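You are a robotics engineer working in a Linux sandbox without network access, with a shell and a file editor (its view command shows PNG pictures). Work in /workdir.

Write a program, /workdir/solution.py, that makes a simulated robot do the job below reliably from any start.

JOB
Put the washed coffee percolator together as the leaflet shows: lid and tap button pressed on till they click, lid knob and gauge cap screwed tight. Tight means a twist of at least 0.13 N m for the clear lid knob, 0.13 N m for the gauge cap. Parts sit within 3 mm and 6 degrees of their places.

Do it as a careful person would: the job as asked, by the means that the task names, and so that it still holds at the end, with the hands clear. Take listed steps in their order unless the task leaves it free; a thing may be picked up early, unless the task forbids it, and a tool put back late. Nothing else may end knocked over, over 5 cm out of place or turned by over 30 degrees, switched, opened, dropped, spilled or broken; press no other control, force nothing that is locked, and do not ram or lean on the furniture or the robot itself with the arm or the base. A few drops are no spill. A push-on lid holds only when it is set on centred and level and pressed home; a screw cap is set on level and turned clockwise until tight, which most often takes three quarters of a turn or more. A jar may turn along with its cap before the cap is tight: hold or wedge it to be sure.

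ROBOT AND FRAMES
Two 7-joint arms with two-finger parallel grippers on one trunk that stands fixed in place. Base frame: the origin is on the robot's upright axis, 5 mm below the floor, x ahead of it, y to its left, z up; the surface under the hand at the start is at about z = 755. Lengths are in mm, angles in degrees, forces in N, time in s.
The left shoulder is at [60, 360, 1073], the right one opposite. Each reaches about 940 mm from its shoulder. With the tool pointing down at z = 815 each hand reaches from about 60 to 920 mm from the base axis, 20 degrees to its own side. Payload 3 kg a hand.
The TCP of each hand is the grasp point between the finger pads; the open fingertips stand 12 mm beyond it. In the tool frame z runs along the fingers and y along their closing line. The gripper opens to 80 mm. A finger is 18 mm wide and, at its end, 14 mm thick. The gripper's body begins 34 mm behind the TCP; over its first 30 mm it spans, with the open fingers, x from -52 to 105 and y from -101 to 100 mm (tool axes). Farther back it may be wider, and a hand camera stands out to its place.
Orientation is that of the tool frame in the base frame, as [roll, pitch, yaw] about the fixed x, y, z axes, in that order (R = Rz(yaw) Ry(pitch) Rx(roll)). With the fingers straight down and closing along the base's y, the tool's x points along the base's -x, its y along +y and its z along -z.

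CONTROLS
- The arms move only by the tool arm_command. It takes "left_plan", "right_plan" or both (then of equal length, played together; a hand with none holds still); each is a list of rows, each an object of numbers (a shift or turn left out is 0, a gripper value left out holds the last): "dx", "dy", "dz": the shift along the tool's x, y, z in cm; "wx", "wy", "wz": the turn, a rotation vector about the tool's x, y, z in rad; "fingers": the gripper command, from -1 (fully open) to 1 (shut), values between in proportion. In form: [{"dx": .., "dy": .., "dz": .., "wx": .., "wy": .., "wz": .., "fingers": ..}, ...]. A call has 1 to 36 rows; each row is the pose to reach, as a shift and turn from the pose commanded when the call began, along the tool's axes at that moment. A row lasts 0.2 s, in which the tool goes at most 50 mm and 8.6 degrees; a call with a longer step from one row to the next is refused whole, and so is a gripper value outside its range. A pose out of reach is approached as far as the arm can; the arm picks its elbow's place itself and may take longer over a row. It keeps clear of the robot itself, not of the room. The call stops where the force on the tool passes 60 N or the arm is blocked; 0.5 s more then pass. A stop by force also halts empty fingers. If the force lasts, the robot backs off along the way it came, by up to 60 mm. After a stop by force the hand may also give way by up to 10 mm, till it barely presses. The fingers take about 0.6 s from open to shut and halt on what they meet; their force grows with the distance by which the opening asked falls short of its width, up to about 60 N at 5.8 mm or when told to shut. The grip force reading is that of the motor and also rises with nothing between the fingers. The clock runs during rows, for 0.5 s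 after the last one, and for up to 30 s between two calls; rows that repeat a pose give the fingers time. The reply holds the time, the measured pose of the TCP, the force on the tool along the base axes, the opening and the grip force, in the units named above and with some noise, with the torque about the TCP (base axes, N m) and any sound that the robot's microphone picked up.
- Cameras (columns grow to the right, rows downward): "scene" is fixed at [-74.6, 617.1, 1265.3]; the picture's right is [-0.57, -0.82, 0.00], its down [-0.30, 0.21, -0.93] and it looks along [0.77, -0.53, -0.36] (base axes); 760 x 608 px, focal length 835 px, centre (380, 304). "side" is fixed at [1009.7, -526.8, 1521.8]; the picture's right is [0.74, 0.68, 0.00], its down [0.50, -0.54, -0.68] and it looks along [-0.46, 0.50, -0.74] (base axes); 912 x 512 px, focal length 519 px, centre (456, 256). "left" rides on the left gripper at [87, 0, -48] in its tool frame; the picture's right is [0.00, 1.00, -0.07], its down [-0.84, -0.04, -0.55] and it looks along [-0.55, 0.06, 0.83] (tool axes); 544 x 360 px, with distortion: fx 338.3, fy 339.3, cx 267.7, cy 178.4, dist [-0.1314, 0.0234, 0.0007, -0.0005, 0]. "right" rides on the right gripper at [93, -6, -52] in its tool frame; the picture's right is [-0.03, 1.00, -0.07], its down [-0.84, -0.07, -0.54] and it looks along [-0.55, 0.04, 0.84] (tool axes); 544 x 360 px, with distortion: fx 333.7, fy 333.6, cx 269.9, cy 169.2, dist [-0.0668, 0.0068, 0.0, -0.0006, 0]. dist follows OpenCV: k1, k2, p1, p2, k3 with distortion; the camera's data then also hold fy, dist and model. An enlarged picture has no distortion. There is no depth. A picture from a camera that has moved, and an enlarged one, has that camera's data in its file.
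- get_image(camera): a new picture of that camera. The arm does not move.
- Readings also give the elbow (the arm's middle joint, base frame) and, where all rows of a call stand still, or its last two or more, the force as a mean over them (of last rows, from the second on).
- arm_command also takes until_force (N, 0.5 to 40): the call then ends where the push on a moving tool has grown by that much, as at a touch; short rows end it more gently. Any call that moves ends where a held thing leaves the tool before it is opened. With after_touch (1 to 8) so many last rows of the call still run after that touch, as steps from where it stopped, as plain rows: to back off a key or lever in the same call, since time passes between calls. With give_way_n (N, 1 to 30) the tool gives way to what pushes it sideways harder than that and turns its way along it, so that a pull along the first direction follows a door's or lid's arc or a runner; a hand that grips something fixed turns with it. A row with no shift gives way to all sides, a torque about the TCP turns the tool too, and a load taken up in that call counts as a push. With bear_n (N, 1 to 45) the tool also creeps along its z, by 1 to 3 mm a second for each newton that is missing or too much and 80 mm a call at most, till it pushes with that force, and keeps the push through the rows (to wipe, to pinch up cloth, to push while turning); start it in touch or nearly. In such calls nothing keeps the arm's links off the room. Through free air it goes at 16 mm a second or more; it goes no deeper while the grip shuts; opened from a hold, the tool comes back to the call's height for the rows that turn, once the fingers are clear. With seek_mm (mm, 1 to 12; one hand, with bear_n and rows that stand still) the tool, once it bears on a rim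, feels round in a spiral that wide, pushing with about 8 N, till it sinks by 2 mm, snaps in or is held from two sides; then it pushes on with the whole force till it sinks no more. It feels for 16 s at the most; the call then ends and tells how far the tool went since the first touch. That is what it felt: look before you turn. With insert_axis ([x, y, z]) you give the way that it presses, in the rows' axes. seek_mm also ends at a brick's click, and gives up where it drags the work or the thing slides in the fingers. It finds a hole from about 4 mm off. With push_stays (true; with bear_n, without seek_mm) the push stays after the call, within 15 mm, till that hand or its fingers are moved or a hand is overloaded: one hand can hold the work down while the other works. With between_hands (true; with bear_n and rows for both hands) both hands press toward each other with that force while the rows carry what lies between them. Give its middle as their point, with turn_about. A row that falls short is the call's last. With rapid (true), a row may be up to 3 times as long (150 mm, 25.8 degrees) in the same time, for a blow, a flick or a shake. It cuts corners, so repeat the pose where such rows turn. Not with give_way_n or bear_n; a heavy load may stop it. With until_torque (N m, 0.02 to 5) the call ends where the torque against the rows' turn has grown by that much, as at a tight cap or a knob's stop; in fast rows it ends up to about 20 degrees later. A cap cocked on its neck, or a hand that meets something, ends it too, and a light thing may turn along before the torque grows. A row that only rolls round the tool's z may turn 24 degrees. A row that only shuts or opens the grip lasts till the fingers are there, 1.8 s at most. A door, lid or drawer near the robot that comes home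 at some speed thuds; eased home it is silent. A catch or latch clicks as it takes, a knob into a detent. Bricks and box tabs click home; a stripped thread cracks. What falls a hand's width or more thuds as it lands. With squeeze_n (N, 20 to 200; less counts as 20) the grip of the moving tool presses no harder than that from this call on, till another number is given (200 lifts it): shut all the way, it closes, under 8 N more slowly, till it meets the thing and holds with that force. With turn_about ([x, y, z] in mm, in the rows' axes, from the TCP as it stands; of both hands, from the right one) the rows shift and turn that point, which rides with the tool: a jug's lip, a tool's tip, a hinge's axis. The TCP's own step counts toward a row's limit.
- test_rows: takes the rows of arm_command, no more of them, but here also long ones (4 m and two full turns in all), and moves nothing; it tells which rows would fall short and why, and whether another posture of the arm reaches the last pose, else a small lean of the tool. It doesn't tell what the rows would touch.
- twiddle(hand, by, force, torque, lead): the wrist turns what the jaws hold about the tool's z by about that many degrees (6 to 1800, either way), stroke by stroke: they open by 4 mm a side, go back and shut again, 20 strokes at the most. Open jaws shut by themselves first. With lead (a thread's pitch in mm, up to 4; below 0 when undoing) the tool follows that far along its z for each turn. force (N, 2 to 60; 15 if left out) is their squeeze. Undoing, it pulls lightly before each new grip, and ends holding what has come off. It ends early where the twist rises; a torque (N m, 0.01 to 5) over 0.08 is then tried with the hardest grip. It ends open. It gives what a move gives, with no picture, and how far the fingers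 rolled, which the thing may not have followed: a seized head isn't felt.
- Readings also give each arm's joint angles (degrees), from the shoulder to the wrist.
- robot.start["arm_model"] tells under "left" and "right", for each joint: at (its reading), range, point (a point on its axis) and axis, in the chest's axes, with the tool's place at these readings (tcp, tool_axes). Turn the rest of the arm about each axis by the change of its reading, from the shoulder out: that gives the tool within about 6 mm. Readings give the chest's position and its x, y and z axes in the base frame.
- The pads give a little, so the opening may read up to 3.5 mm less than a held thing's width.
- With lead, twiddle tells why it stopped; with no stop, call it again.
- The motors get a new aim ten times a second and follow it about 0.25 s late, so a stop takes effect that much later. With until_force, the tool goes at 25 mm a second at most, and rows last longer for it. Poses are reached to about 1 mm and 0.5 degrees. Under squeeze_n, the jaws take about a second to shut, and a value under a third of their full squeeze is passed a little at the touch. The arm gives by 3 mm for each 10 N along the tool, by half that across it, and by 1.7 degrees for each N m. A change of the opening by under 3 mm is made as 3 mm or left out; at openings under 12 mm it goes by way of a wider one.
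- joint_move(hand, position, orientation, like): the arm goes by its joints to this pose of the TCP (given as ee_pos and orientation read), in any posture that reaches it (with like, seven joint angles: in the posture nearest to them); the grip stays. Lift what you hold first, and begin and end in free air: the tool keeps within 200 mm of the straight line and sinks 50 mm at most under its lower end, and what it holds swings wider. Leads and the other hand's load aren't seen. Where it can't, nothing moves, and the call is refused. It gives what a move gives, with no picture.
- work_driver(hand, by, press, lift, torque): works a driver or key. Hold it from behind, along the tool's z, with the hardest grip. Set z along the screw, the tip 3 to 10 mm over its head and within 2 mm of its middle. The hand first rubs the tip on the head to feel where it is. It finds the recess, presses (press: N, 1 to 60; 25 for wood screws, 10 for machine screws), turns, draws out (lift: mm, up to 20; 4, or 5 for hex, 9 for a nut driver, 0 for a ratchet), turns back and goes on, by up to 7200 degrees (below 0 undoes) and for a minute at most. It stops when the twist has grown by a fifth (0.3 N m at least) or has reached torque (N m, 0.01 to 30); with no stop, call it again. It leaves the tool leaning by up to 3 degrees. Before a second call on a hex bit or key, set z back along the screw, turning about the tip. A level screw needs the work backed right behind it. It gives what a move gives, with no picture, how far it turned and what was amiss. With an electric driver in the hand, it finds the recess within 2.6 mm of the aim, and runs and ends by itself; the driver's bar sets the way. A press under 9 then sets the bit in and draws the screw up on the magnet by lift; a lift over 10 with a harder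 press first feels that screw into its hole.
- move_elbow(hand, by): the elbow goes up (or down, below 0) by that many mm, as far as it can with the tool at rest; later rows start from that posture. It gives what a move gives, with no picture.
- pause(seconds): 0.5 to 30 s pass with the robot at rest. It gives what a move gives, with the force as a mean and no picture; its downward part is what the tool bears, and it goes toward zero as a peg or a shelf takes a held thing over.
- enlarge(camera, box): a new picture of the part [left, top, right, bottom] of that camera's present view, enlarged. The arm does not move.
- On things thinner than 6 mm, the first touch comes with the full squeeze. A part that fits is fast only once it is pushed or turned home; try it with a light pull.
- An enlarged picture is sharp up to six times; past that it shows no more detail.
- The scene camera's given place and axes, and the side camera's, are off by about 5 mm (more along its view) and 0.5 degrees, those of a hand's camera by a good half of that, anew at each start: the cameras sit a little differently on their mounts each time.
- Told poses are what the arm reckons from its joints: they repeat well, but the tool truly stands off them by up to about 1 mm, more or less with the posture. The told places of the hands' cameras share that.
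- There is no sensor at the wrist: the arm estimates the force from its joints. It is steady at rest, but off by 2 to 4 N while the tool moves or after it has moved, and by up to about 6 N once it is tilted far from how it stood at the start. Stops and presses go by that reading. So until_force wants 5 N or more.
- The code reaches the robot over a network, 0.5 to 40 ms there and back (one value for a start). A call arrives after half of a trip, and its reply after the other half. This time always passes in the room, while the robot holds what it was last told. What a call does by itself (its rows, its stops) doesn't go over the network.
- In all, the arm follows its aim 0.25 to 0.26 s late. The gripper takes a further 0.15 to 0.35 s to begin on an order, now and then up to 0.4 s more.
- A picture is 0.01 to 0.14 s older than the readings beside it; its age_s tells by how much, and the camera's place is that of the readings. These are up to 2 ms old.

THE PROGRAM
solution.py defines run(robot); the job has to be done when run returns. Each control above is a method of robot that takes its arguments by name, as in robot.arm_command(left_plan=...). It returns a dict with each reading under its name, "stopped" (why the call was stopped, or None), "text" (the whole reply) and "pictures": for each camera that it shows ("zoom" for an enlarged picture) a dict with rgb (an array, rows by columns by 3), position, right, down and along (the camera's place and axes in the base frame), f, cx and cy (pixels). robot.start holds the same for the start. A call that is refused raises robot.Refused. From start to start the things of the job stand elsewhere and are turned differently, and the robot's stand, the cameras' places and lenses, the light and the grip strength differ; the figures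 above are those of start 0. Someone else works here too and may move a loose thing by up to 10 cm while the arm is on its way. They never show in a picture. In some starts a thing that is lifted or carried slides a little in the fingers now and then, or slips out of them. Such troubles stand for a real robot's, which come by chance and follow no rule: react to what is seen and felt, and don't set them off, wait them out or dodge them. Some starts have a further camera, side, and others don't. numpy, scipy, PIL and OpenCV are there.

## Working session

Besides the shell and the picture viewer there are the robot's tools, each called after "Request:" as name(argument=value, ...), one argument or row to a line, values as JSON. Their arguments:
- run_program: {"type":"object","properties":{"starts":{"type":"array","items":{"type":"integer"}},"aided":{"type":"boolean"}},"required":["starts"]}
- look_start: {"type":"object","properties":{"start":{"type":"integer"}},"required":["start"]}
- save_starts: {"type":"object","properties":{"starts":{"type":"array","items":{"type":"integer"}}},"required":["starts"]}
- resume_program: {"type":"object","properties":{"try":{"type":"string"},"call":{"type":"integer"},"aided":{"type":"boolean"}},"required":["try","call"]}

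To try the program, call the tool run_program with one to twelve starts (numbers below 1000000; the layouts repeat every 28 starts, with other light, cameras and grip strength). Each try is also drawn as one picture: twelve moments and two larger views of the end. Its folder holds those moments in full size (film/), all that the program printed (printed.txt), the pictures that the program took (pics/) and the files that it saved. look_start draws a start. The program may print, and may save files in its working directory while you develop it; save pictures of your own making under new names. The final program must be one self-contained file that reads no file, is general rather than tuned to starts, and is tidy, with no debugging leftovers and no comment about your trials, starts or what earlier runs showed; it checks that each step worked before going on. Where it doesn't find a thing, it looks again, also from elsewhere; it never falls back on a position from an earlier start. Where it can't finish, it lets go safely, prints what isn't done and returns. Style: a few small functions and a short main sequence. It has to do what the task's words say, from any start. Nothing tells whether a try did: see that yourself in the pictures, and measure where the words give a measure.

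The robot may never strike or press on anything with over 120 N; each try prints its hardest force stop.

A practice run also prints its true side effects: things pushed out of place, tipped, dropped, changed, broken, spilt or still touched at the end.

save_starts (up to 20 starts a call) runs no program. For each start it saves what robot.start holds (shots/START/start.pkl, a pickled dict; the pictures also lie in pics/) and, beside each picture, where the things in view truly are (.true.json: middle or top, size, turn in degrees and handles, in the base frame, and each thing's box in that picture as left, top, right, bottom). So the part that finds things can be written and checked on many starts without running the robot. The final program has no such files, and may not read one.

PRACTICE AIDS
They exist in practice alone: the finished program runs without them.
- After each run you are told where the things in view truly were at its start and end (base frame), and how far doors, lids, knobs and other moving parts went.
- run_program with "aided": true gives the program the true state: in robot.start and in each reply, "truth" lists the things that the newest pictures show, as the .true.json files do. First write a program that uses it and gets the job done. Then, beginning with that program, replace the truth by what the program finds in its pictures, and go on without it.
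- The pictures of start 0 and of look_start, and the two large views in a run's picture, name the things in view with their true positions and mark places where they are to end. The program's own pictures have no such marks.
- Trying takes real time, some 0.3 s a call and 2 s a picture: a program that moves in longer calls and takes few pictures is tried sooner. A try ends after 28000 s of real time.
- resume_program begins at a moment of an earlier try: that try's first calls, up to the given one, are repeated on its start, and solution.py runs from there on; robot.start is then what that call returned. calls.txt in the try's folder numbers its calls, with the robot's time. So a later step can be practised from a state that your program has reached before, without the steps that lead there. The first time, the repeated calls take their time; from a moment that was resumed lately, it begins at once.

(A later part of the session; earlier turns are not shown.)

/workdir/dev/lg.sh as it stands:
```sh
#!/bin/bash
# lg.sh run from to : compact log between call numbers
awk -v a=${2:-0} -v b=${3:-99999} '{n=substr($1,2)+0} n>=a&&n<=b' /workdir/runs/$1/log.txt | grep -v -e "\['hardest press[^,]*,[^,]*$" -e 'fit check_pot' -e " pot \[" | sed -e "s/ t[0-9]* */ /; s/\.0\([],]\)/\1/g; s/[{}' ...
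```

```bash
cd /workdir && cat src/e_bench.py src/f_plan.py
```

```text
# ------------------------------------------------------------------ the work place

class Bench:
    """The hands, and what is known of the pot, the loose parts and what stands round them."""

    def __init__(self, robot):
        self.hands = [Hand(robot, side) for side in ("left", "right")]
        self.pot, self.top, self.middle, self.leaflet, self.trays = frame([650, 0, 755]), RIM, None, None, []
        self.fitted, self.brought, self.loose, self.snags, self.misses, self.surveys = [], None, {}, [], [], 0

    @property
    def scale(self):
        return norm(self.pot[:3, 0])

    def place(self, part, height):
        return self.pot @ frame(part.site + height * UP, turn(bearing(part.site) * UP))

    def percolator(self):
        """Clouds of points on the outside of the percolator, as far as it is built."""
        return ([apply(self.pot, cloud) for cloud in POT]
                + [apply(self.place(part, part.seat), part.shape.cloud) for part in self.fitted[5:]])

    def surroundings(self, but=None):
        """Points on the leaflet, the trays' rims, the loose parts and whatever the fingers have run into."""
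        edges = [widened(corners, by) for corners in self.trays for by in (0, -9)]
        rims = [np.linspace(a, b, 60) for corners in edges for a, b in zip(corners, np.roll(corners, 1, 0))]
        loose = [apply(pose, shape.cloud) for shape, pose in self.loose.items() if shape is not but]
        return np.vstack([self.leaflet, *rims, *loose, *self.snags])

    def obstacles(self, but=None):
        return np.vstack([*self.percolator(), self.surroundings(but)])

    def ground(self, spots):
        """The height of the table or the tray under each spot."""
        return self.pot[2, 3] + 4.7 * np.any([within(widened(corners, 9), spots) for corners in self.trays], 0)

    def likely(self, spots):
        """How likely a part is at each spot: less so away from the trays, and where it was sought in vain."""
        near = [within(np.vstack([widened(corners, by) for corners in self.trays]), spots) for by in (25, 70)]
        missed = sum(norm((spots - miss)[..., :2], axis=-1) < 15 for miss in self.misses)
        return (.4 + .3 * sum(near)) * .6 ** missed

    def inset(self, spot):
        """How far a spot lies inside the part of the table that the trays span."""
        return depth(np.vstack(self.trays), spot)

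    def parked(self, hand):
        return hand.aimed(apply(self.pot, 170 * UP), 55, 15, 480)

    def park(self, but=None):
        """Take the hands out of the way, with their cameras on the pot."""
        for hand in sorted(self.hands, key=lambda hand: -hand.at[2]):
            if hand is not but and norm(self.parked(hand)[:3, 3] - hand.at) > 10:
                hand.move(self.parked(hand))
                hand.unwind(self.parked(hand))

    def other(self, hand):
        return self.hands[hand is self.hands[0]]

    def enter(self, hand, way):
        """Bring a hand to the upper end of a way down, with the other hand making room if it is idle."""
        other = self.other(hand)
        lack = 350 - min((other.at[1] - pose[1, 3]) * other.sign for pose in way)
        if lack > 60 and not other.way:
            other.move(shifted(other.pose, lack * other.sign * Y))
        hand.move(shifted(hand.pose, max(0, way[-1][2, 3] - hand.at[2]) * UP), way[-1])
        hand.way = way


def find_pot(bench):
    """Find the pot from afar."""
    for x, y in (380, 230), (470, 280), (320, 280):
        for hand in bench.hands:
            hand.move(frame([x, y * hand.sign, 1250], attitude(-28 * hand.sign, 7)))
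        views = [hand.look() for hand in bench.hands]
        pot, spots = frame(axes=bench.pot[:3, :3]), grid(range(350, 900, 5), range(-280, 281, 5), range(720, 785, 6))
        scores = sweep(views, BODY if bench.top is RIM else COVER, pot, spots).mean(0)
        bench.pot, found = fit(views, bench.top, shifted(pot, spots[scores.argmax()]), [6, 6, 6])
        if found.mean() > .3:
            return views
    raise Trouble("the pot is not to be seen")


def calibrate(bench):
    """Learn from the pot's rim how the cameras sit on the hands, and the pot's exact place and size."""
    rim, pots, views = apply(bench.pot, RIM.middle), [], []

    def unknowns(x):
        pot = frame(rim + 10 * x[:3], np.eye(3) * (1 + .03 * x[3])) @ frame(-RIM.middle)
        return pot, frame(3 * x[4:7], turn(.4 * x[7:]))

    def scene(x):
        pot, mount = unknowns(x)
        return [(view, RIM, inv(view.given @ mount) @ pot) for view in views if view.hand is hand]

    bench.park()
    for hand in bench.hands:
        for aim in ((-20, 0, 230), (20, 30, 220), (30, 0, 300, (.3 * hand.sign, -.2)), (30, -12, 180),
                    (90, 0, 230, (-.25 * hand.sign, 0))):
            hand.move(hand.aimed(rim, *aim))
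            views.append(hand.look(rim, 115))
        bench.park()
        views.append(hand.look(rim - 40 * UP, 150))
        x, found = adjust(scene, np.zeros(10), 10)
        need(found.mean() > .45, "the pot's rim does not show well")
        pot, hand.mount = unknowns(x)
        pots.append(pot)
    bench.pot = np.mean(pots, 0)
    for hand, pot in zip(bench.hands, pots):
        hand.bias = apply(bench.pot, RIM.middle) - apply(pot, RIM.middle)
        hand.note(hand.reply)
    return views


def find_front(bench, views):
    """Turn the pot's frame so that the tap and the gauge lie where the views show them."""
    turns = np.array([turn(angle * UP) for angle in np.arange(0, 360, .5)])
    scores = sum(sweep(views, shape, bench.pot, turns @ bench.pot[:3, :3] @ site).mean(0)
                 for shape, site in ((GAUGE, AT_GAUGE), (TAP, AT_TAP)))
    bench.pot = bench.pot @ frame(axes=turns[scores.argmax()])


def check_pot(bench):
    """Park the hands and see where the pot stands now."""
    for _ in range(2):
        bench.park()
        views = [hand.look(apply(bench.pot, 150 * UP), 150) for hand in bench.hands]
        fits = {top: fit(views, top, bench.pot, [4, 4, 0]) for top in (RIM, COVER)}
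        top = max(fits, key=lambda top: fits[top][1].mean())
        if fits[top][1].mean() > .3:
            bench.pot, bench.top = fits[top][0], top
            return find_front(bench, views)
        find_pot(bench)
    raise Trouble("the pot does not show well")


def find_leaflet(bench, views):
    """Find the leaflet's stand, which overhangs the table behind the pot, by its front edge."""
    edge, spots = grid([0], range(-170, 171, 10), [0], [0], [1], [0], [0]), grid(range(70, 330), [0], [151])
    poses = [frame(bench.pot[:3, 3], turn(angle * UP)) for angle in np.arange(-14, 14, .5)]
    scores = np.array([np.mean([view.match(edge, pose, spots) for view in views], 0) for pose in poses])
    pose, spot = np.unravel_index(scores.argmax(), scores.shape)
    bench.leaflet = apply(shifted(poses[pose], spots[spot]), LEAFLET)


def find_trays(bench, views):
    """Find the corners of the green trays' rims."""
    corner = bench.middle + [-360, -560, 14]
    spots = corner + 2 * grid(range(380), range(560), [0])
    green = np.sort([view.colours(spots) @ GREEN for view in views], 0)[-2].reshape(380, -1)
    mask = cv2.morphologyEx(np.uint8(green > .6 * np.percentile(green, 90)), cv2.MORPH_OPEN, np.ones((5, 5)))
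    mask = cv2.morphologyEx(mask, cv2.MORPH_CLOSE, np.ones((45, 1)), borderValue=0)
    patches = cv2.findContours(mask, cv2.RETR_EXTERNAL, cv2.CHAIN_APPROX_SIMPLE)[0]
    bench.trays = [corner + cv2.boxPoints(cv2.minAreaRect(patch)) @ [2 * Y, 2 * X]
                   for patch in patches if cv2.contourArea(patch) > 9000]


def rate(stations, shape, pose, shifts):
    """How well a shape shows from the two stations that see it best, for each shift of its pose."""
    scores = np.sort([sweep(views, shape, pose, shifts).max(0) for views in stations], 0)[-2:].mean(0)
    if shape in TINTS:
        spots = shifts[:, None] + apply(pose, shape.middle + 9 * np.array([X, Y, -X, -Y]))
        tint = np.max([view.colours(spots).mean(1) @ TINTS[shape] for views in stations for view in views], 0)
        scores *= tint.clip(.3, 1)
    return scores


def rate_alone(stations, shape, pose, shifts):
    """The same, less what also shows beyond the shape's ends, as the long edges of trays and tables do."""
    beyond = min(shape.height + 12, 145) * pose[:3, 2]
    scores = rate(stations, shape, pose, np.vstack([shifts, shifts + beyond, shifts - beyond])).reshape(3, -1)
    return scores[0] - scores[1:].max(0).clip(0) * (tilt(pose) > 45)


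def search(bench, stations, shape, tilts):
    """The best place for a shape that rests at one of these tilts, with its score."""
    long, candidates, corners = shape.height > 100, [], np.vstack(bench.trays)[:, :2]
    low, high = corners.min(0) - [60, 110], corners.max(0) + [70, 110]
    if shape is SOCKET and TUBE in bench.loose:
        low, high = apply(bench.loose[TUBE], TUBE.middle)[:2] + [[-120], [120]]
    for slant in tilts:
        lying = slant % 180 > 0
        coarse = [views[:1] if lying and long else views[1:] for views in stations]
        pitch = 4 if lying and long else 2
        spots = grid(*map(np.arange, low, high, [pitch] * 2), [0])
        spots[:, 2] = bench.ground(spots)
        for swing in range(0, 360, 5 if long else 24) if lying else [0]:
            axes = bench.scale * turn(swing * UP) @ turn(slant * Y)
            pose = frame(-axes @ shape.middle * [1, 1, 0] - (shape.cloud @ axes[2]).min() * UP, axes)
            if lying and not swing:
                middles = spots + apply(pose, shape.middle)
                spots = spots[np.max([views[0].colours(middles) @ GREEN for views in stations], 0) < .07]
            near = spots[np.argsort(rate(coarse, shape, pose, spots) * bench.likely(spots))[-100:]]
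            scores = rate_alone(coarse, shape, pose, near) * bench.likely(near)
            candidates += [(scores[i], shifted(pose, near[i])) for i in peaks(scores, near, 2 if lying else 5)]
    results = [(0, None)]
    for _, pose in sorted(candidates, key=first)[-20:]:
        views = [view for views in stations for view in views[1:] if view.shown(apply(pose, shape.cloud)) > .2]
        if views:
            pose, found = fit_resting(views, shape, pose, 1.5, bench.ground(pose[:3, 3]))
            score = rate_alone([views[1:] for views in stations], shape, pose, CENTRE[None])[0]
            results.append((score * found.max() * bench.likely(apply(pose, shape.middle)), pose))
    return max(results, key=first)


def survey(bench, wanted):
    """Look over both sides of the table, from new places each time, and find the loose things."""
    stations = []
    ahead, aside, inward = [(0, 235, 10), (-50, 250, 35), (40, 130, -10), (20, 320, 20)][bench.surveys % 4]
    bench.surveys += 1
    bench.park()
    for hand in bench.hands:
        for aim in (inward, -10, 520), (inward + 70, -8, 450):
            hand.move(hand.aimed(bench.middle + [ahead, aside * hand.sign, 0], *aim))
            stations.append([hand.look(), *map(hand.zoom, grid([.275, .725], [.275, .725]), [.275] * 4)])
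            hand.mask_fingers(*stations[-1])
        bench.park()
    views = sum(stations, [])
    for view, cloud in product(views, [*bench.percolator(), bench.leaflet]):
        view.cover(cloud)
    if len(bench.trays) < 2:
        find_trays(bench, [station[0] for station in stations])
        need(len(bench.trays) > 1, "the trays are not to be seen")
    socket, bench.loose = bench.loose.get(SOCKET), {}
    for shape in LID, STEM, BASKET, SPREADER, TUBE, BUTTON, KNOB, COLLAR, CAP, SOCKET, SPRING:
        if any(part.shape is shape for part in bench.fitted):
            continue
        score, pose = (1, socket) if shape is SOCKET and socket is not None else search(bench, stations, shape, [0])
        if shape is wanted.shape and score < .2:
            score, pose = max((score, pose), search(bench, stations, shape, wanted.tilts), key=first)
        if score > .045:
            bench.loose[shape] = pose
            for view in views:
                view.cover(apply(pose, shape.cloud))


# ------------------------------------------------------------------ planning

# Opposite corners of boxes in the left tool's frame that cover the gripper, and a finger with the way that it shuts.
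# FOREARM: the middles of balls that cover it, along it and inward from the wrist.
GRIPPER = np.array([[(-22, -101, -100), (22, 101, -34)], [(-31, -55, -100), (31, 55, -37)],
                    [(-52, -20, -86), (0, 20, -40)], [(0, -22, -100), (106, 22, -48)],
                    [(-44, -44, -300), (44, 44, -100)], [(-62, 0, -145), (0, 68, -105)],
                    [(-12, -101, -122), (12, 0, -100)]])
FINGER = np.array([[(-9.5, -6, -4), (9.5, 14, 12)], [(-10, 0, -34), (10, 22, -4)]])
FOREARM = np.array([(0, 0), (0, 70), (-100, 55), (-200, 20)])
SLOPES = np.array([(0, 0, 1), (-.25, 0, 1), (-.6, 0, 1), (0, .3, 1), (0, -.3, 1)])
PLAY, HOVER, CAREFUL = 14, 30, 15

# way: the tool's poses at the work, straight above it, and in free air. A risk under 1 is small.
Plan = namedtuple("Plan", "risk hand way")


def droop(lean):
    """How far below the grasp point the leaning fingertips reach."""
    return 12 * np.cos(np.radians(lean)) + 9.5 * abs(np.sin(np.radians(lean)))


def around(pose, held):
    """Tool poses all round a part's axis, with the part at pose and, in the tool's frame, at held."""
    return [pose @ frame(axes=turn(angle * UP)) @ inv(held) for angle in range(0, 360, 15)]


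def grasps(bench, part, pose, lean, over=1.5):
    """Tool poses for taking a part that stands, lies or is upside down, with the fingertips so far over the ground."""
    shape = part.shape
    if 45 < tilt(pose) < 135:
        point = apply(pose, max(shape.height - 14, .6 * shape.height) * UP)
        point[2] = max(point[2] - 9, apply(pose, shape.cloud)[:, 2].min() + over) + droop(lean)
        return [frame(point, attitude(bearing(pose[:3, 2]) + flip, lean)) for flip in (0, 180)]
    if tilt(pose) > 90:
        pose = flipped(shape, pose)
    height = max(part.grip * bench.scale, droop(lean) + over)
    return around(pose, inv(frame(height * UP, attitude(180, lean))) @ frame(axes=bench.scale * np.eye(3)))


def strain(hand, pose):
    """How near a tool pose comes to the arm's limits; about 1 at them."""
    yaw, lean, roll = hand.angles(pose)
    wound, crossed = (yaw - hand.easy_yaw(pose)) / 145, min(pose[1, 3] * hand.sign, 0) / 170
    along, stretch = hand.forearm(pose)[1], hand.stretch(pose)
    hinge = np.cross(along, pose[:3, 2])
    bent = norm(hinge) + hinge @ unit(np.cross(UP, along))
    return (np.exp(np.minimum([(stretch - 10) / 6, -(stretch + 470) / 15, (.5 - bent) / .08], 16)).sum() + crossed ** 2
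            + wound ** 10 + .1 * wound ** 2 + (lean / 50) ** 2 + (lean / 72) ** 12 + (roll / 30) ** 2 + hand.failures / 2)


def clearance(hand, tool, lifts, points, opening):
    """For each lift of the tool, the gap between the gripper and the nearest of the points."""
    finger = FINGER + opening / 2 * Y
    boxes = np.float32(np.vstack([GRIPPER * [1, hand.sign, 1], finger, finger * [1, -1, 1]]))
    middles = np.float32((tool[:3, 3] + lifts) @ tool[:3, :3])[:, None] + boxes.mean(1)
    x, y, z = (abs(row - middles[..., k, None]) - np.ptp(boxes, axis=1)[:, k, None] / 2
               for k, row in enumerate(np.float32(tool[:3, :3].T @ points.T)))
    return np.maximum(np.maximum(x, y), z).min((1, 2), initial=99)


def arm_clearance(hand, tool, lifts, points):
    """The least gap between the forearm and the points, over these lifts of the tool."""
    wrist, along = hand.forearm(tool)
    balls = wrist + FOREARM @ [along, hand.sign * unit(np.cross(tool[:3, 2], along))]
    return cdist((balls + lifts[:, None]).reshape(-1, 3), points).min(initial=999) - 57


def danger(*gaps):
    """The risk of passing things by these gaps."""
    overlaps = np.negative(gaps).clip(None, 20)
    return (np.exp(overlaps / 4) + overlaps.clip(0)).sum()


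def plan(bench, hand, tools, opening, load=None, rise=HOVER):
    """The safest of these tool poses, with a way from it straight up by rise and then on into free air.

    load is the shape and pose of a part that is in the fingers on that way.
    """
    shape, pose = load or (None, None)
    points = bench.obstacles(but=shape)
    points = points[norm((points - tools[0][:3, 3])[:, :2], axis=1) < 300]
    summit, best = np.vstack(bench.percolator())[:, 2].max(), Plan(np.inf, hand, [])
    for least, tool in sorted(((strain(hand, tool), tool) for tool in tools), key=first):
        if least >= best.risk:
            break
        belly = tool[2, 3] + (GRIPPER * tool[2, :3]).min(1).sum(1).min()
        lowest = min(belly - 25, tool[2, 3] - 37, apply(pose, shape.cloud)[:, 2].min() if load else np.inf)
        below = danger(belly - bench.pot[2, 3] - 3, *clearance(hand, tool, CENTRE[None], points, opening))
        for slope in SLOPES:
            if least + below + .1 * norm(slope[:2]) >= best.risk:
                continue
            lifts = rise * UP + np.linspace(0, max(summit + 25 - lowest - rise, 2) * slope, 7)
            way = [tool, shifted(tool, lifts[0]), shifted(tool, lifts[-1])]
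            gaps = [clearance(hand, tool, lifts, points, opening).min(),
                    arm_clearance(hand, tool, np.vstack([CENTRE, lifts[:3]]), points)]
            if load:
                x, y, z = (apply(inv(pose), points - lifts[:, None]) - shape.middle).T
                gaps.append(np.maximum(np.hypot(x, y) - shape.radius, abs(z) - shape.height / 2).min())
            risk = max(least, strain(hand, way[2])) + below + danger(*gaps) + .1 * norm(slope[:2])
            best = min(best, Plan(risk, hand, way), key=first)
    return best


def plan_insertion(bench, hand, load):
    """The way down to where a held part rests on the pot, or as far as the gripper has room."""
    part, held, _ = load
    pose, lifts = bench.place(part, part.rest - 3), grid([0], [0], np.arange(max(part.mouth - part.rest - 2, 1)))
    clear = clearance(hand, pose @ inv(held), lifts, apply(bench.place(part, 0), part.mark.cloud), part.width + PLAY)
    short = lifts[np.flatnonzero(clear < (6 if part.mark is RIM else 1)).max(initial=0)]
    pose = shifted(pose, short)
    rise = bench.place(part, part.mouth + 15)[2, 3] - pose[2, 3]
    return plan(bench, hand, around(pose, held), part.width + PLAY, (part.shape, pose), rise)


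def plan_laying(bench, hand, load, spot):
    """The way to lay a part on its side at a spot, turned so that it can be taken from there to be stood up."""
    part, held, taken = load
    lean, options = hand.angles(taken @ inv(held))[1] + 70 * (tilt(taken) > 135), []
    for yaw, taker in product(range(0, 360, 30), bench.hands):
        cloud = apply(frame(axes=attitude(yaw, lean)) @ held, part.shape.cloud)
        tool = frame(spot - [*cloud.mean(0)[:2], cloud[:, 2].min()], attitude(yaw, lean))
        retake = grasps(bench, part, tool @ held, -41)[0]
        options.append((strain(hand, tool) + strain(taker, retake), tool, taker, retake))
    plans = []
    for _, tool, taker, retake in sorted(options, key=first)[:5]:
        down, up = (plan(bench, either, [pose], part.width + PLAY, (part.shape, tool @ held), 20)
                    for either, pose in ((hand, tool), (taker, retake)))
        plans.append(down._replace(risk=down.risk + up.risk))
    return min(plans, key=first)


def plan_setting_down(bench, hand, load, elsewhere=True):
    """The way down to a free place on a tray."""
    part, held, taken = load
    shares = grid(*[np.linspace(.15, .85, 22)] * 2)
    spots = np.vstack([a + shares @ [b - a, d - a] for a, b, _, d in bench.trays])
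    spots[:, 2] = bench.ground(spots)
    room = KDTree(bench.obstacles(but=part.shape)[:, :2]).query(spots[:, :2])[0]
    if elsewhere:
        room = np.minimum(room, part.shape.radius + norm(spots - taken[:3, 3], axis=1) / 3)
    plans = []
    for spot in spots[peaks(room - 50 * ((spots[:, 1] - bench.pot[1, 3]) * hand.sign < 0), spots, 4, 50)]:
        pose = frame(spot, bench.pot[:3, :3])
        plans.append(plan_laying(bench, hand, load, spot) if tilt(taken) > 45 else
                     plan(bench, hand, around(pose, held), part.width + PLAY, (part.shape, pose), 20))
    return min(plans, key=first)


def plan_pick(bench, part, plan_next):
    """The hand and the grasp that are safest both for picking a part and for what follows.

    A small part that stands by a tray's rim may also be taken by its upper half.
    """
    pose, picks, plans = bench.loose[part.shape], [], []
    leans = (0, 8, 16, 23, 29, 35) if tilt(pose) < 45 else (-45, -37, -25, 0, 24) if tilt(pose) < 135 else [-45]
    styles = [(lean, 1.5) for lean in leans]
    if tilt(pose) < 45 and 18 < part.shape.height < 30:
        styles += [(0, 10.5), (12, 10.5), (23, 10.5)]
    for hand, (lean, over) in product(bench.hands, styles):
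        tools = grasps(bench, part, pose, lean, over)
        for group in [tools] if len(tools) > 2 else zip(tools):
            risk, _, way = plan(bench, hand, group, part.width + PLAY, (part.shape, pose))
            picks.append(Plan(risk + (over > 5), hand, way))
    for risk, hand, way in sorted(picks, key=first):
        if not plans or risk < min(map(first, plans)):
            plans.append(Plan(risk + plan_next(bench, hand, Load(part, inv(way[0]) @ pose, pose)).risk, hand, way))
    return min(plans, key=first)


def plan_slide(bench, part):
    """The way for shut fingers onto a part's top, and the short shift that gives the part most room."""
    pose, others = bench.loose[part.shape], KDTree(bench.obstacles(but=part.shape))
    plans = [plan(bench, hand, grasps(bench, part, pose, lean, part.shape.height + 1), 0, (part.shape, pose))
             for hand, lean in product(bench.hands, (0, 12, 23))]
    shifts = [25 * heading(angle) for angle in range(0, 360, 15)]
    return min(plans, key=first), max(shifts, key=lambda shift: others.query(pose[:3, 3] + shift)[0])


def plan_handle(bench, hand, turned=0):
    """The way to the pot's handle on the hand's side, leaning as far from the pot as there is room."""
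    point = apply(bench.pot, 92 * heading(turned - HANDLE * hand.sign) + 177 * UP)
    tools = [frame(point, attitude(bearing(bench.pot[:3, 3] - point), lean)) for lean in (52, 42, 32)]
    return min((plan(bench, hand, [tool], 74) for tool in tools), key=lambda planned: max(planned.risk, 3))


def pot_shifts(bench):
    """The shifts after which the pot stands clear of all else, between the trays."""
    others, skin = KDTree(bench.surroundings()), np.vstack(bench.percolator())[::3]
    shifts = [length * heading(angle) for length in (35, 65, 95, 125) for angle in range(0, 360, 15)]
    return [shift for shift in shifts if bench.inset(bench.pot[:3, 3] + shift) > 70
            and all(others.query(skin + share * shift, distance_upper_bound=11)[0].min() > 10 for share in (1, .6))]
```

```bash
cd /workdir && W=170 dev/lg.sh 050_start41 110 200 | grep -v "search [A-R]\|search SP\|search SO\|search TU"; ls runs/050_start41/pics | tail -90 | head -30
```

```text
#114 fit shows_at STEM [0.35] d [1.25 -0.66 1.9] at [837.7 133.2 884.6] tilt 0.0 true [837 133 883] tilt 0 z[803 964]
#117 fit shows_at STEM [0.15] d [0.3 -1.53 -1.78] at [836.7 132.3 880.9] tilt 0.0 true [837 133 883] tilt 0 z[803 964]
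#117 !! TROUBLE the pump stem does not show in its place @ [need] true [837 133 883] tilt 0 z[803 964]
#120 == pump stem again
#124 fit shows_at STEM [0.36] d [0.57 -1.21 0.93] at [838. 132.7 883.6] tilt 0.0 true [837 133 883] tilt 0 z[803 964]
#127 fit shows_at STEM [0.15] d [-0.21 -0.99 -2.] at [837.3 132.9 880.7] tilt 0.0 true [837 133 883] tilt 0 z[803 964]
#154 search STEM 0.08 [701. 279. 842.] tilt 0 true [837 133 883] tilt 0 z[803 964]
#154 search STEM 0.14 [666. -38. 777.] tilt 89 true [837 133 883] tilt 0 z[803 964]
#154 plan_pick left risk 24.56 [732. -34.43 780.91] [3.46 0. 0.] up [-54. 0. 246.]
#154 remedies [(8.0 move_ p stem) (9.1 move_ collar) (10.6 g array([-30. 17.])) (10.6 g array([-0. -35.])) (10.7 g array([-92. 25.])) (24.1 g array([-56. -33.])) (99.0 g 
#154 plan_pick left risk 6.55 [732. -34.43 784.21] [-176.54 -37. -0.] up [0. 0. 243.]
#161 fit take_hold STEM [0.4 0.52] d [8.03 -9.06 -0.72] at [674.1 -47.5 776.5] tilt 93.7 true [837 133 883] tilt 0 z[803 964]
#161 fit take_hold STEM [0.37 0.47] d [9.03 -8.53 -0.04] at [675.1 -46.9 782.7] tilt 90.0 true [837 133 883] tilt 0 z[803 964]
#163 left force: 6 [740.9 -43.5 788.9] yaw -177 F [-0.6 -1.1 -0.7] Tz 0.0 w 24.6 
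#167 left squeeze_n: 60 [741.1 -43.2 789.2] yaw -177 F [-0.3 -0.1 0.3] Tz -0.05 w 0.0 
#167 !! TROUBLE the fingers missed the pump stem @ [fetch move_aside pick take_hold need] true [837 133 883] tilt 0 z[803 964]
#170 left [732.8 -34. 1008.6] yaw -176 F [-0.1 -1.1 -0.5] Tz -0.05 w 0.0 [left hand out of reach approached as far as the arm can: row 10 (row 10: the arm would meet the 
#170 == pump stem again
#171 left [732.8 -34.2 1008.4] yaw -176 F [0 -1 -0.5] Tz -0.03 w 0.0 [left hand out of reach approached as far as the arm can: row 1 (row 1: the arm would meet the other 
#171 !! TROUBLE the left hand fell short @ [g check_pot park move] true [837 133 883] tilt 0 z[803 964]
#173 left [732.8 -34.2 1008.4] yaw -176 F [-0.1 -1 -0.5] Tz -0.04 w 0.0 [left hand out of reach approached as far as the arm can: row 1 (row 1: the arm would meet the oth
#173 == pump stem again
#174 left [732.8 -34.2 1008.4] yaw -176 F [0 -1 -0.6] Tz -0.05 w 0.0 [left hand out of reach approached as far as the arm can: row 1 (row 1: the arm would meet the other 
#174 !! TROUBLE the left hand fell short @ [g check_pot park move] true [837 133 883] tilt 0 z[803 964]
#176 left [732.8 -34.2 1008.4] yaw -176 F [0 -1 -0.5] Tz -0.03 w 0.0 [left hand out of reach approached as far as the arm can: row 1 (row 1: the arm would meet the other 
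#176 == pump stem again
#177 left [732.8 -34.2 1008.4] yaw -176 F [0 -1 -0.6] Tz -0.04 w 0.0 [left hand out of reach approached as far as the arm can: row 1 (row 1: the arm would meet the other 
#177 !! TROUBLE the left hand fell short @ [g check_pot park move] true [837 133 883] tilt 0 z[803 964]
#179 left [732.8 -34.2 1008.4] yaw -176 F [0 -1.1 -0.5] Tz -0.03 w 0.0 [left hand out of reach approached as far as the arm can: row 1 (row 1: the arm would meet the othe
#180 joint_move left [-41.8 8.5 40.1 95.2 7.6 70.3 -59.7] None
060_zoom.json
060_zoom.png
063_zoom.json
063_zoom.png
064_zoom.json
064_zoom.png
065_zoom.json
065_zoom.png
066_zoom.json
066_zoom.png
067_zoom.json
067_zoom.png
088_zoom.json
088_zoom.png
089_zoom.json
089_zoom.png
093_zoom.json
093_zoom.png
094_zoom.json
094_zoom.png
099_zoom.json
099_zoom.png
100_zoom.json
100_zoom.png
106_zoom.json
106_zoom.png
108_zoom.json
108_zoom.png
122_zoom.json
122_zoom.png
```

```bash
cd /workdir && cat src/d_hand.py; cat dev/fv.py
```

```text
# ------------------------------------------------------------------ hands

# A part in the fingers: its pose in the tool's frame, and the pose that it was taken from.
Load = namedtuple("Load", "part held taken")


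class Hand:
    """One arm with its gripper and camera."""

    def __init__(self, robot, side):
        self.robot, self.side, self.sign = robot, side, 1 if side == "left" else -1
        self.shoulder = robot.start["chest position"] + np.array(robot.start["arm_model"][side]["point"][0])
        self.mount, self.bias, self.way, self.load = np.eye(4), np.zeros(3), [], None
        self.sounds, self.sag, self.failures = [], 0, 0
        self.note(robot.start)
        self.lens = robot.start["pictures"][side]
        self.camera = inv(self.pose) @ camera_pose(self.lens)

    def note(self, reply):
        axes = Rotation.from_euler("xyz", reply[self.side + "_orientation"], degrees=True).as_matrix()
        self.pose = frame(reply[self.side + "_ee_pos"] + self.bias, axes)
        self.at, self.yaw = self.pose[:3, 3], self.angles(self.pose)[0]
        self.width = reply[self.side + "_gripper_width"]
        self.torque = reply[self.side + "_ft_torque"][2]
        self.sounds.append(str(reply.get("heard")))
        self.reply = reply
        return reply

    def angles(self, pose):
        """Yaw, lean and roll of a tool pose, with the yaw in the range that the wrist can roll through."""
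        axes, easy = pose[:3, :3] @ FINGERS_DOWN, self.easy_yaw(pose)
        lean, roll = bearing([norm(axes[2, 1:]), axes[2, 0]]), bearing(axes[2, :0:-1])
        return np.array([easy + wrap(bearing(axes[:, 0]) - easy), lean, roll])

    def easy_yaw(self, pose):
        return bearing(pose[:3, 3] - self.shoulder) - 45 * self.sign

    def stretch(self, pose):
        """By how much a tool pose lies beyond the arm's easy reach."""
        wrist = apply(inv(pose), self.shoulder) + 207 * UP
        return np.hypot(np.hypot(*wrist[:2]) - 88, wrist[2]) - 695

    def forearm(self, pose):
        """The wrist's middle and the forearm's direction at a tool pose, with the elbow up."""
        top, fingers = apply(pose, -207 * UP), pose[:3, 2]
        span = top - self.shoulder
        along = turn((np.degrees(np.arccos(min(norm(span) / 800, 1))) + 7) * unit(np.cross(UP, span))) @ unit(span)
        return top - 88 * unit(along - fingers * (along @ fingers)), along

    def command(self, rows, **options):
        try:
            return self.note(self.robot.arm_command(**{self.side + "_plan": rows}, **options))
        except self.robot.Refused as refusal:
            raise Trouble(refusal) from refusal

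    def rows(self, poses):
        moves = [inv(self.pose) @ pose for pose in poses]
        values = [[*m[:3, 3] / 10, *Rotation.from_matrix(m[:3, :3]).as_rotvec()] for m in moves]
        return [dict(zip(("dx", "dy", "dz", "wx", "wy", "wz"), row)) for row in np.round(values, 5).tolist()]

    def line(self, goals, step):
        """Poses about step mm and a row's turn apart, in lines through the goals that bend to stay within reach."""
        stops, poses = [np.r_[pose[:3, 3], self.angles(pose)] for pose in (self.pose, *goals)], []
        for start, end in zip(stops, stops[1:]):
            length, swing = norm((end - start).reshape(2, 3), axis=1)
            count = int(max(length / step, swing / 7.5, (length + 3 * swing) / 48)) + 1
            poses += [frame(p[:3], attitude(*p[3:])) for p in np.linspace(start, end, count + 1)[1:]]
        limit = max(-10, *map(self.stretch, (self.pose, *goals)))
        return [shifted(pose, max(0, self.stretch(pose) - limit) * unit(self.shoulder - pose[:3, 3])) for pose in poses]

    def move(self, *goals, step=40):
        """Go through the goals and come to rest."""
        poses = self.line(goals, step) + [goals[-1]] * 2
        for row in range(0, len(poses), 36):
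            stopped = self.command(self.rows(poses[row:row + 36]))["stopped"]
            if stopped or norm(poses[:row + 36][-1][:3, 3] - self.at) > 8:
                self.failures += 1
                raise Trouble(stopped or f"the {self.side} hand fell short")

    def unwind(self, goal):
        """Go to a goal by the joints, if the arm is caught at their limits or its shoulder has swung round."""
        angles = Rotation.from_matrix(goal[:3, :3]).as_euler("xyz", degrees=True)
        if "out of reach" in self.reply["text"] or abs(self.reply[self.side + "_joint angles"][2]) > 60:
            with suppress(self.robot.Refused):
                self.note(self.robot.joint_move(hand=self.side, position=goal[:3, 3].tolist(), orientation=angles.tolist(),
                                                like=self.robot.start[self.side + "_joint angles"]))

    def settle(self, goal):
        for _ in range(3):
            if norm(goal[:3, 3] - self.at) > .35:
                self.move(goal, step=20)

    def feel(self, goal):
        """Go slowly to a goal; tells whether a touch ended the move."""
        rows = self.rows(self.line([goal], 3 + norm(goal[:3, 3] - self.at) / 40))
        stopped = self.command(rows, until_force=6)["stopped"]
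        if "blocked" in str(stopped):
            self.failures += 1
            raise Trouble(stopped)
        return bool(stopped)

    def reach(self, goal, name, slack=4):
        """Go slowly down to a goal that should be free, or to within slack of it; a first stop may be noise."""
        touched = self.feel(goal) and self.feel(goal)
        need(self.at[2] < goal[2, 3] + slack, f"something is in the way of the {name}")
        self.settle(shifted(goal, touched * (self.at[2] + 1 - goal[2, 3]) * UP))

    def twist(self, by, step, sink=0, **options):
        """Roll clockwise about the fingers, sinking by so many mm; tells whether a torque ended the move."""
        shares = np.linspace(0, 1, int(abs(by) / step) + 2)[1:]
        rows = [{"wz": float(np.radians(by) * share), "dz": float(sink / 10 * share)} for share in shares]
        return "torque" in str(self.command(rows, **options)["stopped"])

    def bear(self, force, shift=CENTRE, **options):
        """Push straight down, while shifting. The arm gives as it pushes, and then aims lower than it stands."""
        self.sag = 8 + .75 * force
        rows = self.rows([shifted(self.pose, share * shift) for share in np.linspace(-.4, 1, 15).clip(0)])
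        self.command(rows, bear_n=force, insert_axis=(-self.pose[2, :3]).tolist(), **options)

    def leave(self):
        """Go back up the way that the hand came down."""
        if self.sag:
            self.command(self.rows([shifted(self.pose, self.sag * UP)] * 3))
            self.sag = 0
        way, self.way = [pose for pose in self.way[1:] if pose[2, 3] > self.at[2] + 1], []
        if way:
            self.move(shifted(self.pose, min(25, way[0][2, 3] - self.at[2]) * UP), *way, step=30)

    def open(self, width):
        self.command([{"fingers": float(np.clip(1 - width / 40, -1, 1))}] * 2)

    def shut(self, squeeze):
        self.command([{"fingers": 1}] * 2, squeeze_n=squeeze)

    def aimed(self, target, inward, lean, distance, off=(0, 0)):
        """A tool pose within reach whose camera has target at that distance, off its axis by (right, down)."""
        sight = apply(self.camera, distance * unit(np.array([*off, 1])))
        for more in range(0, 45, 3):
            axes = attitude(-self.sign * inward, lean + more / 2)
            pose = frame(target - axes @ sight + 2 * more * unit(self.shoulder - target), axes)
            if self.stretch(pose) < 0:
                break
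        return pose

    def zoom(self, middle, half):
        """A picture of part of the view; its middle and half its size are shares of the whole."""
        middle = np.clip(middle, half, 1 - half)
        box = np.rint([(middle + way * half) * self.lens["rgb"].shape[1::-1] for way in (-1, 1)]).astype(int)
        return View(self.robot.enlarge(camera=self.side, box=box.ravel().tolist())["pictures"]["zoom"], self)

    def mask_fingers(self, *views):
        finger = block((-10, 10), (0, 20), (-34, 12)) + self.width / 2 * Y
        for view, side in product(views, (-1, 1)):
            view.cover(apply(self.pose, finger * [1, side, 1]))

    def look(self, target=None, radius=0):
        """A picture of everything in view, or of the ball round target."""
        if target is None:
            return self.zoom([.5, .5], .5)
        lens, spot = self.lens, apply(inv(self.pose @ self.camera @ self.mount), target)
        size, distance = lens["rgb"].shape[1::-1], max(spot[2], 1)
        ray = np.clip(spot[:2] / distance, -1, 1)
        pixel = [lens["cx"], lens["cy"]] + lens["f"] * ray * (1 + lens.get("dist", [0])[0] * ray @ ray)
        return self.zoom(pixel / size, np.clip(lens["f"] * radius / distance / size[1], 1 / 12, .5))
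"""fv.py RUN n [n...] -> /tmp/fv.png : draw logged fits"""
import sys,pickle,glob
exec(''.join(open(f).read() for f in sorted(glob.glob('/workdir/src/[a-z]_*.py'))))
np.set_printoptions(precision=2, suppress=True, linewidth=200)
class H: mount=np.eye(4); bias=np.zeros(3)
def unpack(d):
    g=inv(d['camera']); v=View(dict(rgb=cv2.imdecode(d['rgb'],1),f=d['f'],cx=d['centre'][0]+.5,cy=d['centre'][1]+.5,position=g[:3,3],right=g[:3,0],down=g[:3,1],along=g[:3,2]),H)
    v.open=cv2.imdecode(d['open'],0); v.side=d['side']; return v
def fits(run):
    f=open('/workdir/runs/%s/fits.pkl'%run,'rb')
    while True:
        try: yield pickle.load(f)
        except Exception: return
def draw(v,shape,pose,size=500,crop=True,dots=True):
    p=v.camera@pose; px=v.trace(v.outline(shape,p,7),p)[0]
    c=(px.max(0)+px.min(0))/2; h=(px.max(0)-px.min(0)).max()*.62+10
    if not crop or h>v.size[0]/2: c=v.size/2; h=v.size[0]/2
    k=size/2/h; M=np.array([[k,0,size/2-k*c[0]],[0,k,size*.4-k*c[1]]])
    im=cv2.warpAffine(v.rgb,M,(size,int(size*.8)),flags=cv2.INTER_CUBIC)
    if dots:
        for q in px: cv2.circle(im,tuple(np.int32((M@[*q,1])*16)),14,(255,0,0),-1,cv2.LINE_AA,4)
    return im
def sheet(ims,cols,out='/tmp/fv.png'):
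    while len(ims)%cols: ims.append(ims[0]*0)
    cv2.imwrite(out,np.vstack([np.hstack(ims[i:i+cols]) for i in range(0,len(ims),cols)])[...,::-1])
if __name__=='__main__':
    ims=[]; jobs=[]
    for a in sys.argv[1:]:
        if '_' in a: jobs.append((a,[]))
        else: jobs[-1][1].append(a)
    for run,ns in jobs:
        for n,who,sn,vs,pose,fr,ab,p,f in fits(run):
            if str(n) in ns or str(n)+sn in ns:
                for d,ff in zip(vs,f):
                    im=draw(unpack(d),globals()[sn],p); cv2.putText(im,'%s %d %s %s %.2f'%(run[9:],n,who,sn,ff),(4,14),0,.5,(255,255,0),1); ims.append(im)
    sheet(ims,min(len(ims),3 if len(ims)!=4 else 2))
```

```bash
cd /workdir && OMP_NUM_THREADS=1 python3 dev/fv.py 050_start41 114 117 124 161 050_start43 && grep -h "fit shows_at STEM" runs/04[89]*/log.txt runs/050*/log.txt | cut -c1-120; grep "^#17[01]" runs/050_start41/log.txt | cut -c1-500
```

```text
#140 t233  fit shows_at STEM [0.71] d [-0.45 -0.49  1.19] at [730.8  96.6 876. ] tilt 0.0 true [732.0, 96.0, 875.0] tilt
#88 t136  fit shows_at STEM [0.67] d [-0.01 -0.84  0.34] at [492.   -6.4 869.7] tilt 0.0 true [492.0, -7.0, 870.0] tilt 
#104 t163  fit shows_at STEM [0.52] d [ 0.15  0.49 -0.11] at [711.5 -99.  866. ] tilt 0.0 true [711.0, -98.0, 866.0] til
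#105 t167  fit shows_at STEM [0.47] d [0.46 0.19 0.07] at [ 696.3 -118.6  866.3] tilt 0.0 true [696.0, -119.0, 866.0] ti
#103 t163  fit shows_at STEM [0.74] d [ 0.96  0.93 -0.47] at [709.6 -19.4 870.5] tilt 0.0 true [709.0, -19.0, 871.0] til
#90 t141  fit shows_at STEM [0.47] d [ 0.63 -0.12  0.25] at [731.6 -67.6 875.5] tilt 0.0 true [731.0, -67.0, 875.0] tilt
#107 t168  fit shows_at STEM [0.74] d [-0.01  0.56 -1.01] at [607.8  11.5 867.6] tilt 0.0 true [607.0, 11.0, 869.0] tilt
#91 t141  fit shows_at STEM [0.54] d [-0.47  0.65  0.61] at [453.2 -82.5 870.2] tilt 0.0 true [453.0, -83.0, 869.0] tilt
#101 t167  fit shows_at STEM [0.57] d [ 0.51 -0.28  0.59] at [613.8 158.8 880.3] tilt 0.0 true [614.0, 159.0, 879.0] til
#107 t167  fit shows_at STEM [0.68] d [1.28 1.07 0.45] at [675.1  10.8 869.7] tilt 0.0 true [675.0, 10.0, 869.0] tilt 0 
#99 t162  fit shows_at STEM [0.47] d [ 0.31 -0.57  0.04] at [754.4 -18.9 875.2] tilt 0.0 true [754.0, -19.0, 875.0] tilt
#91 t141  fit shows_at STEM [0.71] d [0.35 0.02 0.9 ] at [755.9 104.9 885.8] tilt 0.0 true [756.0, 105.0, 884.0] tilt 0 
#126 t210  fit shows_at STEM [0.57] d [-0.33  0.41  0.49] at [588.2 117.1 878.1] tilt 0.0 true [588.0, 117.0, 877.0] til
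#128 t212  fit shows_at STEM [0.59] d [-0.08  0.13  0.17] at [588.5 116.8 877.8] tilt 0.0 true [588.0, 117.0, 877.0] til
#103 t164  fit shows_at STEM [0.46] d [0.51 0.42 0.05] at [ 696.7 -118.8  864.9] tilt 0.0 true [697.0, -119.0, 866.0] ti
#114 t191  fit shows_at STEM [0.35] d [ 1.25 -0.66  1.9 ] at [837.7 133.2 884.6] tilt 0.0 true [837.0, 133.0, 883.0] til
#117 t196  fit shows_at STEM [0.15] d [ 0.3  -1.53 -1.78] at [836.7 132.3 880.9] tilt 0.0 true [837.0, 133.0, 883.0] til
#124 t204  fit shows_at STEM [0.36] d [ 0.57 -1.21  0.93] at [838.  132.7 883.6] tilt 0.0 true [837.0, 133.0, 883.0] til
#127 t209  fit shows_at STEM [0.15] d [-0.21 -0.99 -2.  ] at [837.3 132.9 880.7] tilt 0.0 true [837.0, 133.0, 883.0] til
#120 t217  fit shows_at STEM [0.75] d [-0.81 -0.11  0.31] at [668.3 137.9 876.8] tilt 0.0 true [669.0, 137.0, 877.0] til
#88 t140  fit shows_at STEM [0.66] d [0.97 0.37 1.46] at [654.7  82.8 875.1] tilt 0.0 true [654.0, 83.0, 874.0] tilt 0 z
#132 t224  fit shows_at STEM [0.59] d [ 1.05 -0.4   0.35] at [699.5 -46.1 870.6] tilt 0.0 true [700.0, -46.0, 870.0] til
#103 t170  fit shows_at STEM [0.62] d [-0.15 -0.09  1.72] at [601.2 139.6 866.6] tilt 0.0 true [601.0, 141.0, 865.0] til
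#170 t286    left {} [ 732.8  -34.  1008.6] yaw -176 F [-0.1, -1.1, -0.5] Tz -0.05 w 0.0 ['left hand out of reach, approached as far as the arm can: row 10 (row 10: the arm would meet the other arm; short by 19.0 mm and 0']
#170 t286 == pump stem again
#171 t287    left {} [ 732.8  -34.2 1008.4] yaw -176 F [0.0, -1.0, -0.5] Tz -0.03 w 0.0 ['left hand out of reach, approached as far as the arm can: row 1 (row 1: the arm would meet the other arm; short by 25.0 mm and 7.0']
#171 t287 !! TROUBLE the left hand fell short @ ['g', 'check_pot', 'park', 'move'] true [837.0, 133.0, 883.0] tilt 0 z[803.0, 964.0] yaw -94.0
```

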